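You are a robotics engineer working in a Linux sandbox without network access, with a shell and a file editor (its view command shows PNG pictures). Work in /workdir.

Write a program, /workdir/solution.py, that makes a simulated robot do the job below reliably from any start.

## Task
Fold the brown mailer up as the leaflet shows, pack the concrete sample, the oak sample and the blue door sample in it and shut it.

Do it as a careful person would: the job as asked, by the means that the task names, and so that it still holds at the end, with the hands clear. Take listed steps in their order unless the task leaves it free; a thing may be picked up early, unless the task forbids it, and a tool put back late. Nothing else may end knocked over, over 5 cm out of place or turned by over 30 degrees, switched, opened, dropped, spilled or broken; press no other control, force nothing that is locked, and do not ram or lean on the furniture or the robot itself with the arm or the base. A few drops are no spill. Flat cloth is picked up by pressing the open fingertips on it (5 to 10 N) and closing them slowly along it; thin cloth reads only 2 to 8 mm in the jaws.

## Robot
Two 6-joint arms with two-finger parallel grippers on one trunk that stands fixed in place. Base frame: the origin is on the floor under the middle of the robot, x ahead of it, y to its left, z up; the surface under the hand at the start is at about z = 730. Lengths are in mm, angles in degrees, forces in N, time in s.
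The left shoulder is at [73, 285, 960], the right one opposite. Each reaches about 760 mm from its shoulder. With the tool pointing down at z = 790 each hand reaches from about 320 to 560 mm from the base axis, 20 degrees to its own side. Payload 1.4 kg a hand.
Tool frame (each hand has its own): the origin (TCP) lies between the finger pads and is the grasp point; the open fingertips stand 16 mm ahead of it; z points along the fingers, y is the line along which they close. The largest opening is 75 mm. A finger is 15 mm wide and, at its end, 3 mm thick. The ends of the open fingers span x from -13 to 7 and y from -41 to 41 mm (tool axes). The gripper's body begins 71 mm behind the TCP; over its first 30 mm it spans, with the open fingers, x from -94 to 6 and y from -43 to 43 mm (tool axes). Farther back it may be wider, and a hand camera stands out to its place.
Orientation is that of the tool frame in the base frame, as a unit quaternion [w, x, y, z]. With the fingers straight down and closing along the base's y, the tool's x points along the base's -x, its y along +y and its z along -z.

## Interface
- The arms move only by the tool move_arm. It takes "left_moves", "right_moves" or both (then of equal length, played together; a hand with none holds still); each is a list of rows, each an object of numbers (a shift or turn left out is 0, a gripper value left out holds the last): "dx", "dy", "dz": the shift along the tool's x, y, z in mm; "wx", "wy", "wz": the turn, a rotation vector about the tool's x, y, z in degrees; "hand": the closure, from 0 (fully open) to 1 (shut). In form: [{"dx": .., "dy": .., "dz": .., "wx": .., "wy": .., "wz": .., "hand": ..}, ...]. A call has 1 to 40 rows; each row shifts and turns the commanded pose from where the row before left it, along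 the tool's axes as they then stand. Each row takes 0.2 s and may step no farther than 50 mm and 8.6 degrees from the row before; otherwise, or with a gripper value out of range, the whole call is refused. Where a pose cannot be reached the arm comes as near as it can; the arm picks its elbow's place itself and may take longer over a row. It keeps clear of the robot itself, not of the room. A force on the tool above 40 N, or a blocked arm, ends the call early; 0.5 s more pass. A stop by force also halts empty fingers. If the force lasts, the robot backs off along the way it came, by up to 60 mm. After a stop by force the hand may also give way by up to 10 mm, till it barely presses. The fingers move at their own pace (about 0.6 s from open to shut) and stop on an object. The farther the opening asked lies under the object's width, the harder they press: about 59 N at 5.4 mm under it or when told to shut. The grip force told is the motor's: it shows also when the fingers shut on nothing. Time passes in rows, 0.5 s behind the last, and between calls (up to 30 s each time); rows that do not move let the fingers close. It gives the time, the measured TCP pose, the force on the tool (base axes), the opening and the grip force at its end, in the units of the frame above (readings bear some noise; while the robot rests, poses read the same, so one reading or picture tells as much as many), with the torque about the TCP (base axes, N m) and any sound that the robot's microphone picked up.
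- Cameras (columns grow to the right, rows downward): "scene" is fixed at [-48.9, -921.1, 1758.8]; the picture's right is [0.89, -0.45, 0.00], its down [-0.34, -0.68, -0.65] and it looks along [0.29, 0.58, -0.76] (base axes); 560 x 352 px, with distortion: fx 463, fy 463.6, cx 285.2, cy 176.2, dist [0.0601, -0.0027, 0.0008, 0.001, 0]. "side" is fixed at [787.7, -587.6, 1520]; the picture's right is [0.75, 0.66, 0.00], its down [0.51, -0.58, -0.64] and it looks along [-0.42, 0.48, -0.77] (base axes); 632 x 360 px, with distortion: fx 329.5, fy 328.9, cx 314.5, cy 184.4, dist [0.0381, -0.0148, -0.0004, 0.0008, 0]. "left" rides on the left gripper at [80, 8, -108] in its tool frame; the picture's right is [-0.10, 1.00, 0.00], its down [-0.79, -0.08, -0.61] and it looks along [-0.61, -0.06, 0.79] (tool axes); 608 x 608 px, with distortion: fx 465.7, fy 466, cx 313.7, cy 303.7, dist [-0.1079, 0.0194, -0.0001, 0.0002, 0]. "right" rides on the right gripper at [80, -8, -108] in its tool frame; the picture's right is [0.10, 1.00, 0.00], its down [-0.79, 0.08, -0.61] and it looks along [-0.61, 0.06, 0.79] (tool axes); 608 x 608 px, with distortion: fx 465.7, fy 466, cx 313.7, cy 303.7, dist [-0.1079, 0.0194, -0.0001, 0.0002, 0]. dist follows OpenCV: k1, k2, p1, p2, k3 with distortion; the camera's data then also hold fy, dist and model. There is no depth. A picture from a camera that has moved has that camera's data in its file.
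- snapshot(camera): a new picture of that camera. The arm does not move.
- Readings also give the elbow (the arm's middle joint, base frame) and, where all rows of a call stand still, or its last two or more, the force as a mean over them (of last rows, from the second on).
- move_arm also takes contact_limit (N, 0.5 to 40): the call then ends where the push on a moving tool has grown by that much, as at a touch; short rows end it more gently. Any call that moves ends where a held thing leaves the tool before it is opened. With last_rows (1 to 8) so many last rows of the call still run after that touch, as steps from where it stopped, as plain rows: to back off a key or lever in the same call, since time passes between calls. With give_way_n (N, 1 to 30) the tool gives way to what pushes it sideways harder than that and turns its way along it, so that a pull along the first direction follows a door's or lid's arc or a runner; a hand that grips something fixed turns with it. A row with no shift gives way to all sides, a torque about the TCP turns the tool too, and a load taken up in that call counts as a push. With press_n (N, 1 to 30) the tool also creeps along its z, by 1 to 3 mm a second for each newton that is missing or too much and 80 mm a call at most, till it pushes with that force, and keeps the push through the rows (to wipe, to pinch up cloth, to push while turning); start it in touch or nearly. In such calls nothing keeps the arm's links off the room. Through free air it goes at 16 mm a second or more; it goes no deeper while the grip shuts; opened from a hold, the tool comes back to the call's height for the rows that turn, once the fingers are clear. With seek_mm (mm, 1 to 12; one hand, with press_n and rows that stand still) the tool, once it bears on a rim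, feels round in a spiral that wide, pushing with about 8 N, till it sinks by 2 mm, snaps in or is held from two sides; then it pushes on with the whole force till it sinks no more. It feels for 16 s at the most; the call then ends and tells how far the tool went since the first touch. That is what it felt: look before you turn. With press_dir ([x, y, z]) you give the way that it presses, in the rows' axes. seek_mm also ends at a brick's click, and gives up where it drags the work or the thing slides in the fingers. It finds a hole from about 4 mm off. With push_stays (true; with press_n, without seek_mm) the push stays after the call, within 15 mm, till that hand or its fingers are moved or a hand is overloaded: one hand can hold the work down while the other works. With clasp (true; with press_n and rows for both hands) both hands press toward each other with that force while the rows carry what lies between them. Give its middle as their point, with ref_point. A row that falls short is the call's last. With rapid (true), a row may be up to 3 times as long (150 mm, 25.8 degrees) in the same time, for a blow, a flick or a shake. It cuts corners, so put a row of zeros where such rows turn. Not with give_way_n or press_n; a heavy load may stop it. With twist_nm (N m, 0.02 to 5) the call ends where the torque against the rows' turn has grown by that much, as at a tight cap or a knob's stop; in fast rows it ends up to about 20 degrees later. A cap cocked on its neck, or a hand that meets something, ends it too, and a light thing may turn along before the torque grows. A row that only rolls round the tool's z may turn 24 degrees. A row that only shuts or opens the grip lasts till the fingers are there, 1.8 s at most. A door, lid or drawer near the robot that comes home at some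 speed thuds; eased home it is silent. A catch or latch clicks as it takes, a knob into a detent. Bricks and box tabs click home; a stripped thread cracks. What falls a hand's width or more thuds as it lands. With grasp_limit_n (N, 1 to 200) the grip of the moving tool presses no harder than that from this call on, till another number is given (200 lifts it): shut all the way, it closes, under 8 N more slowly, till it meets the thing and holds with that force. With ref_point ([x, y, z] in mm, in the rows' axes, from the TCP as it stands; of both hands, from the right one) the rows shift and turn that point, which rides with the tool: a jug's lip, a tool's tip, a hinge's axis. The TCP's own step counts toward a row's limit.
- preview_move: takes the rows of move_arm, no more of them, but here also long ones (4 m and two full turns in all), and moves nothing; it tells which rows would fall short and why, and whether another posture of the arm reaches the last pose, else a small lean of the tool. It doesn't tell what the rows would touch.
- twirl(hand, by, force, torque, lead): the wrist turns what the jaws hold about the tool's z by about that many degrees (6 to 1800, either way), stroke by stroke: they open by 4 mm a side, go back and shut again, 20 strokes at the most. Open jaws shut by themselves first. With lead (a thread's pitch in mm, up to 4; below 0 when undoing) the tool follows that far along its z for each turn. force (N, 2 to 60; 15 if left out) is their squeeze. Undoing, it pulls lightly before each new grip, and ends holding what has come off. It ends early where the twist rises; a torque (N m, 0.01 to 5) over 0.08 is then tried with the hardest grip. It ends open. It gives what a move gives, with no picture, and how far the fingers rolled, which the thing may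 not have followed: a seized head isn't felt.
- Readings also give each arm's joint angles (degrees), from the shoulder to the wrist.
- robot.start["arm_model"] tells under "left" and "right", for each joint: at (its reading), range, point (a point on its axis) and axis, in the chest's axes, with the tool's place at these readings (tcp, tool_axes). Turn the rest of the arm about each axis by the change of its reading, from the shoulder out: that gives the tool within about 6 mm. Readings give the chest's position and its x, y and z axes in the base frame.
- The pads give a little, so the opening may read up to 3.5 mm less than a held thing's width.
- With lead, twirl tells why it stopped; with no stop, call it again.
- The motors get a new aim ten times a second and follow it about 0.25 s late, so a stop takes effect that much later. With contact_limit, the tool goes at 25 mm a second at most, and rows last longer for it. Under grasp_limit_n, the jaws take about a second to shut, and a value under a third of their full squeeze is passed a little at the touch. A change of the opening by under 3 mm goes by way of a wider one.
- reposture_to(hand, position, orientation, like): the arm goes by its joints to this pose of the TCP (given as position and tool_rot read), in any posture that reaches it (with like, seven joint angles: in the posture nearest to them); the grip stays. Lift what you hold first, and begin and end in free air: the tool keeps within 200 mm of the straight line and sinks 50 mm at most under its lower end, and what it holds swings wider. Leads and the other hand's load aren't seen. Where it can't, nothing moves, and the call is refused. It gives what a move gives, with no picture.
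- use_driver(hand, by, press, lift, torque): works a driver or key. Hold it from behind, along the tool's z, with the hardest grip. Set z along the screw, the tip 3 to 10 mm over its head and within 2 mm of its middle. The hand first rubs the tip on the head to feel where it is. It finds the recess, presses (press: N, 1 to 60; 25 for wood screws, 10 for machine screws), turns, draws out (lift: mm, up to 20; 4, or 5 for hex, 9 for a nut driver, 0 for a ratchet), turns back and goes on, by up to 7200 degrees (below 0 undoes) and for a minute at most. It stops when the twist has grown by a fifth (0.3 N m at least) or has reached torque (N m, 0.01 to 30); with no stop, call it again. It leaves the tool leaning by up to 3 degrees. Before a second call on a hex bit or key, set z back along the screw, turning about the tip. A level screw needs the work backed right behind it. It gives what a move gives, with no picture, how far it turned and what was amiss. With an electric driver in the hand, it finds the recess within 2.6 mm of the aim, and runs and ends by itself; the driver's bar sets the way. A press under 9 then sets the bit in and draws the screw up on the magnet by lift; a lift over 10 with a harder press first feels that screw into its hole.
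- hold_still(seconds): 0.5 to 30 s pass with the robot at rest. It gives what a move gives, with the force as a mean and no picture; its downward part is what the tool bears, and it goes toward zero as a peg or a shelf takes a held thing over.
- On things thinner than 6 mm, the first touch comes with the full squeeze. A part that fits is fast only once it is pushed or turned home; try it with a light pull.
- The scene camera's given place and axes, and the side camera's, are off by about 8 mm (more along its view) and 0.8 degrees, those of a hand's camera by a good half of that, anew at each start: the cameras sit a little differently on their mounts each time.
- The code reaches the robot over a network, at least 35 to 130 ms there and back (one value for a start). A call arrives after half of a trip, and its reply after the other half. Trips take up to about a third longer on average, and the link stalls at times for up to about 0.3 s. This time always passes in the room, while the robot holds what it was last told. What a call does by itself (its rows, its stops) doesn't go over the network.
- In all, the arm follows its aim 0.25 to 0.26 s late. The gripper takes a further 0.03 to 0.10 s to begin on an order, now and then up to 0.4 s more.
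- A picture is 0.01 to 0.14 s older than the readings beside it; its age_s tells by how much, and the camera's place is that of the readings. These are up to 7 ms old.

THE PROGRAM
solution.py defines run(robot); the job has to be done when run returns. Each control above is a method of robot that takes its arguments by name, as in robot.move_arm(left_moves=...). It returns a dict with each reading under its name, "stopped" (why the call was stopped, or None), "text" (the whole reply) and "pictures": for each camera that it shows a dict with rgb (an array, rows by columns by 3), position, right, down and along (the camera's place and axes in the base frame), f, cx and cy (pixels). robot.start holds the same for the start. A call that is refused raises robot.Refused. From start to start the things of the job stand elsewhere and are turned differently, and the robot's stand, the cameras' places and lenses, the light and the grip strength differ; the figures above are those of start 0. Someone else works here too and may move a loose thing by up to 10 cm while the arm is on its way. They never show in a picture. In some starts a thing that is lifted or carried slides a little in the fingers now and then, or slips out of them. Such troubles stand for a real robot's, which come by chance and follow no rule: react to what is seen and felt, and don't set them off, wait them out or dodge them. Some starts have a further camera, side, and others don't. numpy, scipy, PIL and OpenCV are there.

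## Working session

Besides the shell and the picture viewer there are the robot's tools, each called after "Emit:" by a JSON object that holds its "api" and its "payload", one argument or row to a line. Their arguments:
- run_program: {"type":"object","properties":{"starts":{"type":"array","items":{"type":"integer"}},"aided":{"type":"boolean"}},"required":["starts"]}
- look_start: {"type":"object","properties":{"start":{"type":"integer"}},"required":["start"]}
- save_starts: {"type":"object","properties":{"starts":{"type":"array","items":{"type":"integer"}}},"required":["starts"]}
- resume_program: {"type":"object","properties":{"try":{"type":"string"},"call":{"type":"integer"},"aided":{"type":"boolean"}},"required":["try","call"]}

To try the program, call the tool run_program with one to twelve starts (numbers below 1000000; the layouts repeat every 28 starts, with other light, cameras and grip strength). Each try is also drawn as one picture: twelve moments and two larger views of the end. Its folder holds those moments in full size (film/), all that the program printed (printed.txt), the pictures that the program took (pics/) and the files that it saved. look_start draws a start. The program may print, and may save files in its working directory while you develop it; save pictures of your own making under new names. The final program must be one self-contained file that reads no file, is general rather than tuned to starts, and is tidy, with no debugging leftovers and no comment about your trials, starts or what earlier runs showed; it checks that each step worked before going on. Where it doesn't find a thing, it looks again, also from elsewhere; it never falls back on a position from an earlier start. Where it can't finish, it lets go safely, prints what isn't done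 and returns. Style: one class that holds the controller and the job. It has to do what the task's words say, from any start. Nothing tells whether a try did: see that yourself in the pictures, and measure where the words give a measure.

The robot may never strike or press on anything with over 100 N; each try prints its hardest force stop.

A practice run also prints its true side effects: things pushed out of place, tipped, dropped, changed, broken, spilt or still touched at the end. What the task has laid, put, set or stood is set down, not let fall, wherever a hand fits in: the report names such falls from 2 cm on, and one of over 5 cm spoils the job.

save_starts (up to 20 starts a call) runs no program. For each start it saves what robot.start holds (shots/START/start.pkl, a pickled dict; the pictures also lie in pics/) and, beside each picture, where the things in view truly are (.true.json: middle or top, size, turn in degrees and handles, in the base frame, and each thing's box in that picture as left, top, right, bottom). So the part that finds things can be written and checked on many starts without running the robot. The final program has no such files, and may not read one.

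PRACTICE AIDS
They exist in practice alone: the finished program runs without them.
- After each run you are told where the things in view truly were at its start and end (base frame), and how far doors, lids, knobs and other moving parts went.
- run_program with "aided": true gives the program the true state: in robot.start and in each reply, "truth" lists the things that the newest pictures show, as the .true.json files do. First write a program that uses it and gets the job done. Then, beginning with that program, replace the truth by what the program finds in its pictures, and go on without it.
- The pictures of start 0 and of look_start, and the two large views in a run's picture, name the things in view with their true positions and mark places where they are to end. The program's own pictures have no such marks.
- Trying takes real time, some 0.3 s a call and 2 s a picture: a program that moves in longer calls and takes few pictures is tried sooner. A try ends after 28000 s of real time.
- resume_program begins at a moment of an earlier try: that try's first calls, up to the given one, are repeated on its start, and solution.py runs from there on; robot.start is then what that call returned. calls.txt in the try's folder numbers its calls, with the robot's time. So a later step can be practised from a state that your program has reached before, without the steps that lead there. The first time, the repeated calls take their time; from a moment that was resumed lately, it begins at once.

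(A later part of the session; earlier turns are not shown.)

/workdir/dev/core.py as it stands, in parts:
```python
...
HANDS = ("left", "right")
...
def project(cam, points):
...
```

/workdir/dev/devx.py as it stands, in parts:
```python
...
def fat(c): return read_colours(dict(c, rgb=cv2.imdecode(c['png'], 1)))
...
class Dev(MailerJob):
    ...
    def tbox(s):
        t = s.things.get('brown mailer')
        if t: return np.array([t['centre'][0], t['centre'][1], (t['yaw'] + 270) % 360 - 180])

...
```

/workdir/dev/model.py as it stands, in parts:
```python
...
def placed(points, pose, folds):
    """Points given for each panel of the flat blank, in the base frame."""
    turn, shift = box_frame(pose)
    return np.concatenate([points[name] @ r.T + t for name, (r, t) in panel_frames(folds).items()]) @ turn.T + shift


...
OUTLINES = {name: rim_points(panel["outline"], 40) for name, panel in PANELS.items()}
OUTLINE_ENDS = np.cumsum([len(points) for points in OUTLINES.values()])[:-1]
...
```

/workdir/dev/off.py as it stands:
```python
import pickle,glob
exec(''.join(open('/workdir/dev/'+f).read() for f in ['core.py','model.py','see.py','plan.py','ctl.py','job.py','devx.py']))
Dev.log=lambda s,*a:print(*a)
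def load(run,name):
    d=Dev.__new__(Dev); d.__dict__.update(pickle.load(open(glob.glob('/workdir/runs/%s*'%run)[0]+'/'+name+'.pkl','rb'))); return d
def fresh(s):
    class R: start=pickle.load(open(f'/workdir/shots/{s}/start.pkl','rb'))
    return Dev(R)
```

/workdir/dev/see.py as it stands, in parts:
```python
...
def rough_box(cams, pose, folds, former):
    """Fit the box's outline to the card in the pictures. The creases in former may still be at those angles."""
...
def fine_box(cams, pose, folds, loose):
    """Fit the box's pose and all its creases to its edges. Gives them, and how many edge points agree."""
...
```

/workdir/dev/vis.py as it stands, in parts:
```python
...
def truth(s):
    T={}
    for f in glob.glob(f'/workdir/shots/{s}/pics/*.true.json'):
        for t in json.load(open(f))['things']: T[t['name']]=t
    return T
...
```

View /tmp/c.png

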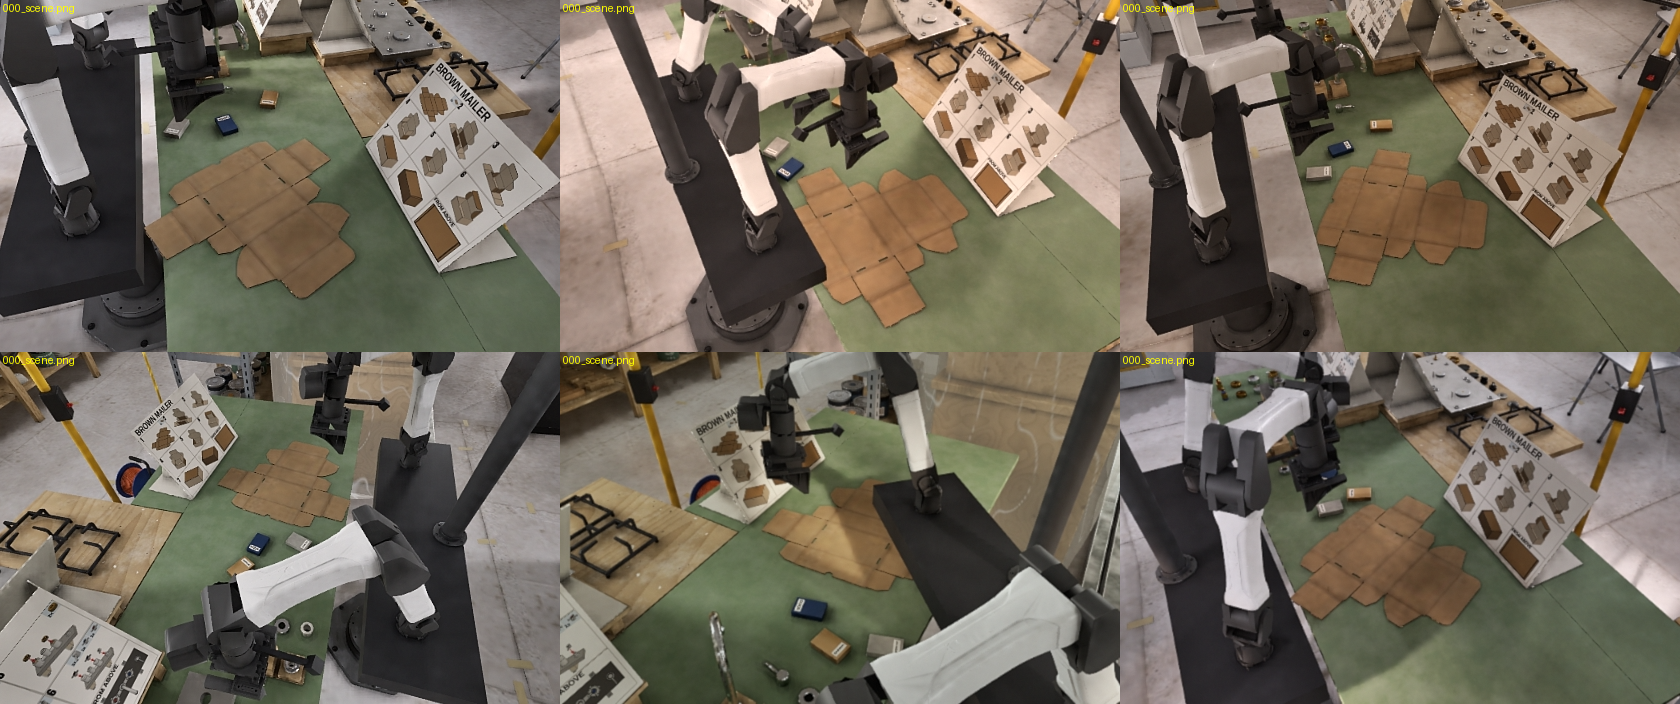

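```bash
cd /workdir/dev; cat > c.py <<'E'
exec(open('/workdir/dev/off.py').read())
import json
for s in range(28):
    T={}
    for f in glob.glob(f'/workdir/shots/{s}/pics/*.true.json'):
        j=json.load(open(f)); j=j if isinstance(j,list) else j.get('things',j)
        for t in j: T[t['name']]=t
    print(s,' '.join('%s(%d,%d)'%(k.replace(' ','_')[:16],*(t.get('centre') or t.get('top'))[:2]) for k,t in T.items() if 'sample' not in k and not k.startswith('brown mailer') and (t.get('centre') or t.get('top')))[:230])
E
python c.py
```

```text
0 
1 
2 
3 spout_bush(350,425)
4 
5 
6 soap_nozzle(411,411) spout_trim_ring(320,425) spout_bush(250,425) swivel_spout(459,487)
7 
8 soap_pump_flange(370,425) soap_pump(440,425) spout_bush(350,325) spout_trim_ring(420,325) swivel_spout(559,387) soap_nozzle(511,311)
9 spout_trim_ring(370,325) soap_nozzle(461,311)
10 
11 soap_pump_flange(370,425) soap_pump(440,425) spout_bush(350,325) swivel_spout(559,387)
12 
13 soap_nozzle(461,361) spout_bush(300,375) spout_trim_ring(370,375) swivel_spout(509,437)
14 
15 soap_pump_flange(320,525) soap_pump(390,525) spout_bush(300,425) swivel_spout(509,487) spout_trim_ring(370,425) soap_nozzle(461,411)
16 soap_nozzle(411,311) spout_bush(250,325) spout_trim_ring(320,325)
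17 soap_pump(390,425) swivel_spout(509,387) soap_pump_flange(320,425) spout_bush(300,325) spout_trim_ring(370,325) soap_nozzle(461,311)
18 soap_pump_flange(320,525) spout_bush(300,425) soap_pump(390,525) swivel_spout(509,487)
19 spout_bush(350,425)
20 soap_pump_flange(491,180) spout_bush(407,124) soap_pump(541,131)
21 soap_pump_flange(370,525) soap_pump(440,525) spout_bush(350,425) swivel_spout(559,487) spout_trim_ring(420,425)
22 soap_nozzle(361,311)
23 spout_bush(250,275) spout_trim_ring(320,275) soap_nozzle(411,261) swivel_spout(459,337)
24 
25 
26 spout_bush(350,425) spout_trim_ring(420,425)
27 swivel_spout(459,437) soap_nozzle(411,361) spout_trim_ring(320,375) spout_bush(250,375)
```

```bash
cd /workdir/dev; cat dry.py; sed -n 78,100p ../runs/063_start23/log.txt | cut -c1-150; grep -n "STEP bend\|STEP shut\|MARK\|inside" ../runs/063_start0/log.txt | cut -c1-260 | tail -9; awk '/STEP shut the lid/{f=1} f' ../runs/063_start0/log.txt | cut -c1-200
```

```text
exec(open('off.py').read())
import vis,sys
class Dry(Dev):
    def log(s,*a):
        if a[0] in ('MISS','MISS fly','CROWDED','nudge'): print('  ',s.step,*a)
        if a[0]=='STEP': s.step=a[1]
    step='';rows=0
    def play(s,paths,openings=None,carrying=False,**o):
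        s.rows+=max(map(len,paths.values()))+2.5
        for h,p in paths.items():
            s.aim[h]=p[-1]; s.now[h+'_joint angles']=np.insert(p[-1],2,0)
            if openings is not None: s.opening[h]=float(np.atleast_1d(openings)[-1]); s.now[h+'_grip_width']=max(s.opening[h],47)
    def synchronise(s,h,q): pass
    def wait(s,t): s.rows+=5*t
    def look(s,hoped=None):
        s.former,s.folds=s.folds,{**s.folds,**(hoped or {})}; s.park(); s.former=s.folds
    def find_blank(s): pass
    def take_sights(s,r): pass
    def note_backdrop(s): pass
    def keep_inside(s): pass
    def mark(s,n): print(n,round(s.rows/5),end='; ')
    def find_samples(s): s.watch_from('left',s.gaze('left',*BENCH_VIEWS[1])); s.free=(MAP[...,1]<295)&(MAP[...,0]>200)
    def close_look(s,name,pose): s.fly("left", backed(pose, 90), 69.0)
for k in map(int,sys.argv[1:]):
    class R: start=pickle.load(open(f'/workdir/shots/{k}/start.pkl','rb'))
    d=Dry(R); T=vis.truth(k); R_,t=vis.truepose(T); d.box=np.array([*t[:2],np.degrees(np.arctan2(R_[1,0],R_[0,0]))])
    d.samples={n:np.array([*t['centre'][:2],t['yaw']+90]) for n in SLOTS for kk,t in T.items() if kk.startswith(n)}
    t0=time.time(); print('start',k); d.work(); print(round(d.rows/5),'s sim',round(time.time()-t0),'s cpu')
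148    set_aside>transfer l(-265 286 32) e(0 -1 2) F(0 -0 0) w69  
150    set_aside>transfer l(-265 286 7) e(0 -1 1) F(-0 0 1) w69  
151    set_aside>transfer l(-265 286 6) e(0 -1 0) F(-1 0 0) w47  
155    set_aside>transfer l(-286 272 45) e(-0 -2 -1) F(-2 -2 -0) w47  
156    transfer>set_sample_down l(-286 273 18) e(-1 -1 -0) F(-2 -2 1) w47  
157    transfer>set_sample_down l(-287 272 6) e(-1 -2 -0) F(-2 -1 4) w47  
158    transfer>set_sample_down l(-285 273 7) e(1 -0 1) F(-0 -1 1) w52  
159    clear_one>set_aside l(-285 273 34) e(0 -1 -2) F(2 2 -0) w52  
160    set_aside>close_look>fly l(-311 241 85) e(1 1 -0) F(2 2 -0) w69  
160 close oak [526.5 190.  -13.2] 0,0/-0 0.65
163    look>park>watch_from l(-344 12 329) e(3 1 2) F(1 1 0) w75  
163 LOOK 2 [ 404.6 -185.3  -64.8] off [ 0.4 -0.9 -0.2] n 566 
165      
165 MARK cleared {'front': 0, 'Rt': 0, 'Ro': 0, 'Rbe': 0, 'Ri': 0, 'Rfe': 0, 'Lfe': 0, 'Rw': 0, 'back': 0, 'lid': 0, 'Lo': 0, 'Lt': 0, 'Li': 0, 'Lbe':
165 STEP move the mailer
165 slide [ 404.6 -185.3  -64.8] 13 13 [array([-120.,  100.,    5.]), array([140., -20.,   5.])]
168    drag>press_on>fly l(-141 90 65) e(-1 -1 4) F(1 0 1) w0  
170    drag>press_on>fly r(141 -23 65) e(2 -0 0) F(-2 -4 0) w0  
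172    slide_blank>drag>press_on l(-125 98 3) e(-5 -2 -2) F(-2 -1 5) w0 r(140 -20 3) e(0 -0 -2) F(-1 -1 1) w0  
176    slide_blank>drag l(-250 97 1) e(-1 -2 -4) F(3 2 -1) w0 r(13 -20 3) e(2 0 -2) F(0 -1 2) w0 box(-64 -2 -1)  
178    slide_blank>drag>lift_off l(-253 97 55) e(-0 -1 0) F(-1 -0 0) w0 r(13 -21 56) e(2 -1 1) F(0 -3 1) w0  
180    look>park>watch_from r(150 -167 324) e(2 1 -1) F(-1 1 -0) w75 box(36 -2 -1)  
183    look>park>watch_from l(-247 12 328) e(-0 1 1) F(1 1 1) w75  
404:844 MARK left {'Li': 99, 'Lt': 80, 'Lo': 90, 'Lfe': 90, 'Lbe': 90, 'front': 84, 'Lw': 0, 'back': 84, 'Ro': 90, 'Rfe': 90, 'lid': -4, 'Rbe': 90, 'tuck': 13, 'Rw': 0, 'Rt': 89, 'Ri': 91}
427:891 inside con[-10.4 -32.2  11. ]/0/0 oak[-47.4 251.2   8. ]/-16/0 blu[ 51.6 251.9   8. ]/-12/0
438:908 inside con[-10.4 -32.2  11. ]/0/0 oak[-3.7 37.9 11. ]/1/0 blu[ 51.6 251.9   8. ]/-12/0
454:934 inside con[-11.  -57.2  11. ]/-4/0 oak[-2.1 62.  11. ]/0/0 blu[-3.   1.9 11. ]/0/0
458:939 MARK packed {'Li': 99, 'Lt': 80, 'Lo': 90, 'Lfe': 90, 'Lbe': 90, 'front': 86, 'Lw': 0, 'back': 84, 'Ro': 90, 'Rfe': 90, 'lid': -3, 'Rbe': 90, 'tuck': 13, 'Rw': 0, 'Rt': 89, 'Ri': 91}
496:1006 MARK wings {'Li': 99, 'Lt': 80, 'Lo': 90, 'Lfe': 90, 'Lbe': 90, 'front': 86, 'Lw': 92, 'back': 84, 'Ro': 90, 'Rfe': 90, 'lid': 0, 'Rbe': 90, 'tuck': 16, 'Rw': 84, 'Rt': 89, 'Ri': 91}
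497:1006 STEP bend the tuck flap
523:1054 MARK bent {'Li': 99, 'Lt': 80, 'Lo': 90, 'Lfe': 90, 'Lbe': 90, 'front': 87, 'Lw': 92, 'back': 91, 'Ro': 90, 'Rfe': 90, 'lid': 6, 'Rbe': 90, 'tuck': 52, 'Rw': 84, 'Rt': 88, 'Ri': 91}
524:1054 STEP shut the lid
1054 STEP shut the lid
1059    shut_lid>fly l(99 31 62) e(4 3 -0) F(-5 0 1) w0  
1062    shut_lid l(71 30 20) e(3 2 -2) F(3 0 -2) w0  
1065    shut_lid>fly r(30 -4 263) e(-4 -4 1) F(-3 -3 -2) w49  
1066    shut_lid r(30 -1 229) e(-3 -1 2) F(-0 0 1) w49 lid=7 tuck=54 
1073    shut_lid>glide r(-13 -1 90) e(11 -1 5) F(-3 -1 7) w67 box(-0 -3 0) lid=64 tuck=118 Rw=89 
1075    shut_lid>glide r(-20 -1 90) e(13 -1 4) F(1 0 7) w75 lid=68 tuck=106 
1076    shut_lid r(-22 -1 78) e(11 -1 2) F(-2 -2 17) w75 lid=83 tuck=100 
1082      
1084    shut_lid r(-34 -3 137) e(0 -3 -0) F(0 0 -1) w74 lid=82 tuck=96 
1085    shut_lid>lift_off l(76 92 51) e(2 2 -4) F(-1 0 -1) w0  
1091    look>park>watch_from r(-110 -266 334) e(-1 -4 -1) F(-0 -0 -1) w74  
1096    look>park>watch_from l(-117 172 335) e(5 3 1) F(1 -1 2) w75  
1096 LOOK 30 [395.  -44.   -0.9] off [-5.  -2.  -0.1] n 584 lid=82+7 tuck=96-8 Rw=89-5
```

```bash
cd /workdir/runs; for s in 0 23 5; do echo "== $s"; grep "LOOK" 063_start$s/log.txt | sed -E 's/^[0-9]+ LOOK ([0-9]+) \[[^]]*\] off/\1/; s/  +/ /g' | cut -c1-150 | awk 'NR>3'; done
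```

```text
== 0
4 [ 0.3 -3.3 0.2] n 560 
5 [ 0.3 -3.9 0.3] n 551 tuck=16+1
6 [ 1.3 -4.3 0.4] n 565 front=16-1
7 [ 0.1 -3.6 -0.4] n 554 Lfe=-14+14 front=86+1 Rfe=-14+15
8 [-1.4 -4.5 0.2] n 650 
9 [-0.6 -4.7 -0.3] n 520 back=78+2 lid=12-2
10 [-4.2 -3.1 0.1] n 487 
11 [-4. -3.2 0.3] n 525 back=67+1 Rbe=90-1
12 [-4.3 -3.3 0.4] n 478 Lfe=89-0 front=78+0
13 [-5.7 1.1 0.5] n 440 front=86-6
14 [-5.7 0.7 0.5] n 450 front=78-0 Rfe=88+0
15 [-5.8 0.2 0.4] n 440 Lfe=71+17 Lbe=91-0 back=69+1
16 [-6.2 -1.9 0.5] n 443 front=86-9
17 [-5.5 -0.9 0.6] n 430 Li=9+1
18 [-6.1 -0.6 0.6] n 467 Li=12+2
19 [-5.8 -0.5 0.6] n 441 Ri=8+0
20 [-6. -0.5 0.6] n 434 Ri=11+1
21 [-5.5 -0.5 -0.3] n 579 Lbe=87+4 front=86-1 back=87+1 Ro=90+1 Rfe=90-0 lid=-3-2 Rbe=90+0 Rt=82+2 Ri=97-0
22 [-5.9 -2. 0.3] n 526 
23 [-5.8 -2.1 -0.3] n 581 Li=99-1 Lt=80+3 Lo=90+2 Lfe=90+0 Lbe=90+1 front=84-0 back=84+1 lid=-4-2 Rt=89-7 Ri=91+7
24 [-5. -2.4 -0.1] n 531 
25 [-5.1 -3.6 -0.1] n 542 
26 [-5. -2.5 0.5] n 605 Lw=92+1 lid=-1-1 tuck=16-1
27 [-6. -3.1 0.2] n 614 lid=-0-2 tuck=16-1 Rw=84+2
28 [-5.7 -3.5 0. ] n 557 
29 [-4.2 -2. 0.1] n 670 lid=6+2 tuck=52+56
30 [-5. -2. -0.1] n 584 lid=82+7 tuck=96-8 Rw=89-5
== 23
4 [ 1.2 1. -0.1] n 567 
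5 [ 0.3 1.1 -0.2] n 567 
6 [ 0.3 0.2 -0.2] n 570 tuck=9+1
7 [-0.2 0.2 -0.2] n 564 tuck=16+1
8 [ 0.1 0.9 -0.1] n 563 front=17-1
9 [-0.3 0.9 0. ] n 551 front=85-0 Rfe=-11+11 Lfe=-11+11
10 [ 0.3 -1.2 0. ] n 696 
11 [ 0.4 -0.1 0.1] n 553 back=78+1 lid=11-2
12 [-0.3 -1. -0.3] n 533 
13 [-0.6 -0.9 -0.3] n 519 Rbe=91-1 back=70+1
14 [-0.4 -0.5 -0.2] n 462 front=76+0 Lfe=91+0
15 [-1.3 -0.6 -0.4] n 468 front=86-9
16 [-1.2 -1.4 -0.5] n 500 front=77-0 Rfe=87+2
17 [-2.4 -1. -0.5] n 495 Lfe=73+18 back=70+1 Lbe=88-1
18 [-2.5 -1.2 -0.3] n 502 front=86-12
19 [-2.3 -1. -0.4] n 514 Li=10+1
20 [-2.2 -1. -0.4] n 532 Li=12+2
21 [-2.3 -0.9 -0.6] n 500 Ri=9+1
22 [-2.3 -1.3 -0.4] n 521 Ri=8+1
23 [-1.9 -0.8 -0.3] n 520 Ri=8+1
24 [-1.6 -1.3 -0.2] n 519 Ri=8+1
25 [-1.8 -1.1 -0.4] n 495 Ri=11+2
26 [-1.8 -1. -0.4] n 605 front=84+1 Rt=77+7 Ro=90+1 Rbe=90+0 Ri=103-6 Rfe=90-0 back=89+1 lid=-11-2
27 [-2.3 -1. -0.1] n 580 front=84-1 Lfe=90+0 back=86+2 lid=-10-2 Lo=90+1 Lt=80+4 Li=99-3 Lbe=90-1
28 [-1.6 -1.9 0.3] n 554 
29 [-0.7 -1.5 0.2] n 624 
30 [-0.8 -1.3 0. ] n 612 lid=-7-1 tuck=16+4 Lw=91+0
31 [-1.2 -2.6 0.2] n 595 Rw=92+1 lid=-6-2 tuck=16+1
32 [-0.8 -2. 0.4] n 602 
33 [-0.6 -1.4 -0.1] n 740 lid=10+0 tuck=50-1
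34 [-0.4 -0.6 0.1] n 675 lid=41-2 tuck=69+3
35 [-0.9 -1.6 0.4] n 661 Rt=68+6 Rw=99-8 lid=93-5 tuck=87+0
== 5
4 [-3.9 1.1 0.3] n 610 
5 [-3.7 1.3 0.6] n 621 
6 [-3.1 1. 0.6] n 618 tuck=15+1
7 [-3.5 0.6 0.8] n 615 front=17-1
8 [-3.7 0.5 -0. ] n 606 Lfe=-12+12 Rfe=-12+12 front=86+1
9 [-2.3 1.4 0.4] n 734 
10 [-2.2 0.9 -0.1] n 570 lid=12-1 back=78+1
11 [-1.4 1.8 0. ] n 480 
12 [-1.5 3.2 0.1] n 510 Rbe=90+2 back=68+1
13 [-2.2 2.7 0.2] n 487 Lfe=89-1 front=77-0
14 [1.3 2.5 0.4] n 463 front=86-7
15 [1.1 1.7 0.3] n 504 Rfe=89-0 front=76-0
16 [1.2 2.2 0.3] n 518 Lbe=91-1 Lfe=72+18 back=69+1
17 [-1.7 2.5 -0. ] n 462 front=86-12
18 [-1.9 2.7 0.7] n 470 Li=-0+2 Lfe=89-17 front=83+3
19 [-2. 2.2 0.7] n 473 Li=9+3
20 [-2.4 1.9 0.4] n 468 Li=10+3
21 [-2.4 3.2 0.5] n 462 Ri=1+3
22 [-2.6 3. 0.4] n 481 Ri=10+3
23 [-2.3 2.6 0.3] n 469 Ri=11+2
24 [ 2.1 1. -0.1] n 463 Rt=36+46 Ro=89-19 Ri=69+28 Rbe=88-2 Rfe=88+2 lid=-11-1 back=68+1 front=83+0
25 [-2.9 4.1 -0. ] n 404 Ro=48+43 front=86-4
26 [-2.2 3.4 -0.4] n 516 Rt=35+29 Ro=48+3 Ri=69-37 Rbe=88+8 Rfe=88+2 lid=-11-4 back=67+3 front=86+1
27 [-2. 1.7 0.6] n 524 Lbe=86+4 Rt=32+6 Ro=33-1 Ri=62-4 Rbe=89+6 Rfe=85+6 lid=-11-1 back=74+1 front=85+3
```

```bash
cd /workdir/runs; awk '/STEP lift the right side/{n++} n>=2 && n<=3 || n==5' 063_start23/log.txt | grep -v "park\|hold>press_on>fly" | cut -c1-190 | head -36; awk '/STEP lift the left side/{n++} n==1' 063_start5/log.txt | grep -v "park\|hold>press_on>fly" | cut -c1-190 | head -12
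```

```text
712 STEP lift the right side's edge
718    peel_side>hold>press_on l(-31 157 -1) e(-6 7 -6) F(0 0 22) w0  
721    peel_side>peel>fly r(-19 -225 62) e(-0 -1 2) F(0 0 2) w75  
722    peel_side>peel r(-17 -221 20) e(1 -1 4) F(-1 -0 2) w75  
724    peel_side>peel>braced r(-19 -211 8) e(-1 4 1) F(-0 -13 2) w75 l(-31 154 -0) e(-6 4 -5) F(-1 6 23) w0 Ri=8 
727    peel_side>peel>braced r(-14 -171 18) e(2 33 -12) F(-2 -1 2) w75 l(-30 154 0) e(-5 4 -5) F(-0 4 23) w0 Rbe=98 Rfe=108 
728    peel_side>peel>braced r(-18 -215 19) e(-1 1 1) F(2 0 -1) w75 l(-31 156 -1) e(-6 6 -6) F(1 1 23) w0 front=84 Rbe=91 Rfe=87 
730    peel_side>peel r(-18 -230 65) e(0 1 1) F(-0 1 -1) w75  
732    peel_side>peel>lift_off l(-38 161 73) e(-1 -1 0) F(1 -0 0) w0  
738 LOOK 22 [ 435.2 -130.7    0.4] off [-2.3 -1.3 -0.4] n 521 Ri=8+1
738 STEP lift the right side's edge
744    peel_side>hold>press_on l(-31 157 -2) e(-6 7 -7) F(-0 1 23) w0  
747    peel_side>peel>fly r(-20 -224 62) e(-2 1 3) F(-1 1 1) w75  
748    peel_side>peel r(-19 -219 19) e(-0 1 3) F(0 -0 2) w75  
750    peel_side>peel>braced r(-18 -211 8) e(-0 4 1) F(0 -13 1) w75 l(-30 153 -0) e(-5 3 -5) F(1 7 26) w0  
753    peel_side>peel>braced r(-13 -170 17) e(3 34 -13) F(-2 -1 3) w75 l(-30 153 -0) e(-5 3 -5) F(0 4 22) w0 Rbe=98 Rfe=107 
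755    peel_side>peel>braced r(-18 -215 19) e(-0 -0 1) F(-1 -0 0) w75 l(-31 155 -1) e(-6 5 -6) F(0 2 22) w0 front=83 Rbe=91 Rfe=87 
756    peel_side>peel r(-18 -231 66) e(0 0 2) F(1 0 -1) w75  
759    peel_side>peel>lift_off l(-37 163 72) e(-0 1 -1) F(2 -2 -1) w0  
764 LOOK 23 [ 434.9 -131.2    0.3] off [-1.9 -0.8 -0.3] n 520 Ri=8+1
790 STEP lift the right side's edge
796    peel_side>hold>press_on l(-29 155 -1) e(-4 5 -6) F(-0 1 24) w0  
799    peel_side>peel>fly r(-18 -224 63) e(0 0 4) F(-2 1 2) w75  
800    peel_side>peel r(-18 -221 19) e(0 -1 3) F(-0 0 1) w75  
802    peel_side>peel>braced r(-18 -211 7) e(0 4 0) F(-1 -12 2) w75 l(-29 151 0) e(-4 1 -5) F(1 5 24) w0  
805    peel_side>peel>braced r(-17 -200 29) e(0 3 -1) F(-0 -9 5) w75 l(-29 153 -1) e(-4 3 -6) F(2 3 24) w0 Rt=11 Ri=29 
806    peel_side>peel>braced r(-16 -217 20) e(1 -2 2) F(3 1 -1) w75 l(-30 155 -1) e(-5 5 -6) F(0 0 23) w0 Rt=1 Ri=11 
808    peel_side>peel r(-17 -233 65) e(1 -2 1) F(0 -1 -1) w75  
810    peel_side>peel>lift_off l(-38 162 72) e(-1 -0 -0) F(-0 0 -2) w0  
816 LOOK 25 [ 434.8 -129.9    0.4] off [-1.8 -1.1 -0.4] n 495 Ri=11+2
818      
818 MARK peeled {'front': 83, 'Rt': 1, 'Ro': 0, 'Rbe': 91, 'Ri': 11, 'Rfe': 87, 'Lfe': 73, 'Rw': 0, 'back': 69, 'lid': 10, 'Lo': 0, 'Lt': 1, 'Li': 12, 'Lbe': 88, 'tuck': 16, 'Lw': 0}
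818 STEP roll the right side wall
820    roll_side>grip_ear>fly l(8 101 122) e(0 1 1) F(-3 4 0) w52  
822    roll_side>grip_ear l(45 99 51) e(-0 -1 1) F(-4 3 0) w52  
823    roll_side>grip_ear l(46 98 52) e(1 -2 2) F(1 -0 2) w2 Lbe=90 
598 STEP lift the left side's edge
598 STEP move the mailer
601    carry>fly r(-68 -58 113) e(-1 -2 -0) F(-3 1 -0) w49  
602    carry r(-64 -29 46) e(-0 -1 2) F(-1 -1 1) w49  
603    carry r(-63 -28 46) e(1 -0 2) F(0 -1 0) w2 box(3 1 0) front=86 
607    carry r(-92 -17 46) e(2 1 2) F(2 -0 -0) w2 box(-19 -19 -27) front=87 
608    carry r(-63 -27 45) e(0 1 1) F(0 -0 -0) w49 box(3 5 0) front=86 
610    carry>lift_off r(-68 -54 111) e(-1 -0 2) F(1 0 -1) w49  
612 LOOK 17 [ 434.7 -127.5    0. ] off [-1.7  2.5 -0. ] n 462 front=86-12
619    peel_side>hold>press_on r(-29 -154 2) e(-4 -4 -3) F(-1 -0 19) w0  
621    peel_side>peel>fly l(-19 225 58) e(0 -0 2) F(1 -0 1) w75  
622    peel_side>peel l(-21 220 16) e(-1 -0 2) F(-2 1 1) w75  
```

```bash
cd /workdir/runs; awk '/STEP shut the lid/{f=1} f' 063_start23/log.txt | grep -v park | cut -c1-190; grep inside 063_start23/log.txt; for s in 0 4 5 23 26; do grep "LOOK" 063_start$s/log.txt | grep -o "[LR]i=[-0-9]*" | tr '\n' ' '; echo; done
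```

```text
1139 STEP shut the lid
1143    shut_lid>fly l(93 28 64) e(-2 -0 2) F(-4 1 1) w0  
1146    shut_lid l(67 28 23) e(-1 -0 1) F(3 -1 -1) w0 Ri=104 
1148    shut_lid>fly r(23 -1 261) e(-3 -1 0) F(-2 -2 -2) w50  
1150    shut_lid r(25 -1 225) e(-1 -1 -0) F(1 3 1) w50 tuck=51 
1157    shut_lid>glide r(-7 1 91) e(17 1 5) F(1 2 5) w70 Rt=74 Rw=91 lid=52 tuck=125 
1158    shut_lid>glide r(-13 2 90) e(20 2 5) F(1 -0 7) w75 box(-3 -1 -0) lid=53 tuck=121 
1160    shut_lid r(-16 1 81) e(18 1 5) F(-1 2 20) w75 lid=68 tuck=119 
1165      
1167    shut_lid r(-35 -2 136) e(-2 -2 -1) F(-1 -1 -0) w75 box(-11 -3 1) lid=46 tuck=76 
1169    shut_lid>lift_off l(71 89 54) e(-2 -1 -0) F(-3 -0 0) w0 lid=45 tuck=75 
1180 LOOK 34 [385.4 -46.4  -0.1] off [-0.4 -0.6  0.1] n 675 lid=41-2 tuck=69+3
1180 STEP shut the lid
1184    shut_lid>fly l(92 28 64) e(-2 0 2) F(-4 1 2) w0 box(-0 -1 0)  
1187    shut_lid l(68 29 22) e(1 1 0) F(3 -0 0) w0 Ri=106 
1190    shut_lid>fly r(-27 1 201) e(0 1 1) F(1 1 0) w70 lid=40 
1191    shut_lid r(-28 -1 166) e(-1 -1 1) F(-0 0 0) w70  
1195    shut_lid>glide r(-18 -0 89) e(6 -0 4) F(-4 -0 5) w67 Rt=72 back=86 lid=73 Lt=79 tuck=104 
1196    shut_lid>glide r(-25 1 87) e(7 1 1) F(0 0 3) w75 back=87 lid=78 tuck=96 
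1197    shut_lid r(-30 2 72) e(4 2 -4) F(-1 -1 6) w75 Rt=68 Rw=99 back=89 lid=93 tuck=87 
1203      
1205    shut_lid r(-34 -2 136) e(-0 -2 -0) F(0 -1 -2) w75  
1207    shut_lid>lift_off l(72 91 55) e(-2 1 -0) F(1 1 -1) w0 box(-2 -1 1)  
1215 LOOK 35 [383.9 -45.4   0.6] off [-0.9 -1.6  0.4] n 661 Rt=68+6 Rw=99-8 lid=93-5 tuck=87+0
977 inside con[ -6. -33.  11.]/-1/0 oak[139. 231.   8.]/-13/0 blu[-43. 253.   8.]/-18/0
997 inside con[ -6. -33.  11.]/-1/0 oak[-4. 36. 11.]/0/0 blu[-43. 253.   8.]/-18/0
1021 inside con[ -3. -59.  11.]/5/0 oak[-1. 62. 11.]/-5/0 blu[-4.  1. 11.]/-1/0
Li=9 Li=12 Ri=8 Ri=11 Ri=97-0 Li=99-1 Ri=91 
Li=9 Li=11 Ri=5-1 Ri=11 Ri=11 Ri=11 Ri=11-1 
Li=-0 Li=9 Li=10 Ri=1 Ri=10 Ri=11 Ri=69 Ri=69-37 Ri=62-4 
Li=10 Li=12 Ri=9 Ri=8 Ri=8 Ri=8 Ri=11 Ri=103-6 Li=99-3 
Li=10 Li=11 Ri=0-0 Ri=10 Ri=12 Ri=12 Ri=65 Ri=65 
```

```bash
cd /workdir/dev; cat > lk.py <<'E'
exec(open('/workdir/dev/off.py').read())
def get(run,n):
    d=pickle.load(open(glob.glob('/workdir/runs/%s*'%run)[0]+'/look%02d.pkl'%n,'rb'))
    cams=[]
    for h,c in zip(HANDS,d['cams']):
        c=fat(c); b=d['backdrop'][h]; b=np.unpackbits(b).reshape(608,608) if np.ndim(b) else 0
        cams.append(dict(c,card=c['card']*(1-b),doubt=0.15,back=b))
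    d['cams']=cams; return d
def draw(cam,pose,folds,col=(255,0,0),im=None):
    im=cam['rgb'].copy() if im is None else im
    for p in np.split(project(cam,placed(OUTLINES,pose,folds)),OUTLINE_ENDS): cv2.polylines(im,[np.rint(p*8).astype(np.int32)],True,col,1,cv2.LINE_AA,3)
    return im
E
cat > c.py <<'E'
exec(open('/workdir/dev/lk.py').read())
rows=[]
for run,n in (('063_start0',29),('063_start0',30)):
    d=get(run,n); cams=d['cams']
    pose,folds=rough_box(cams,d['box'],d['folds'],{k:d['former'][k] for k in d['hoped']}); print(folds['tuck'],folds['lid'])
    pose,folds,ag=fine_box(cams,pose,folds,d['hoped'])
    rows.append(np.hstack([draw(c,pose,folds) for c in cams]+[np.dstack([cams[0]['card'],cams[0]['mat'],cams[0]['back']])*255]))
cv2.imwrite('/tmp/b.png',np.vstack(rows).astype(np.uint8)[...,::-1])
E
python c.py
```

```text
104.6 16.45
88.0 90.0
```

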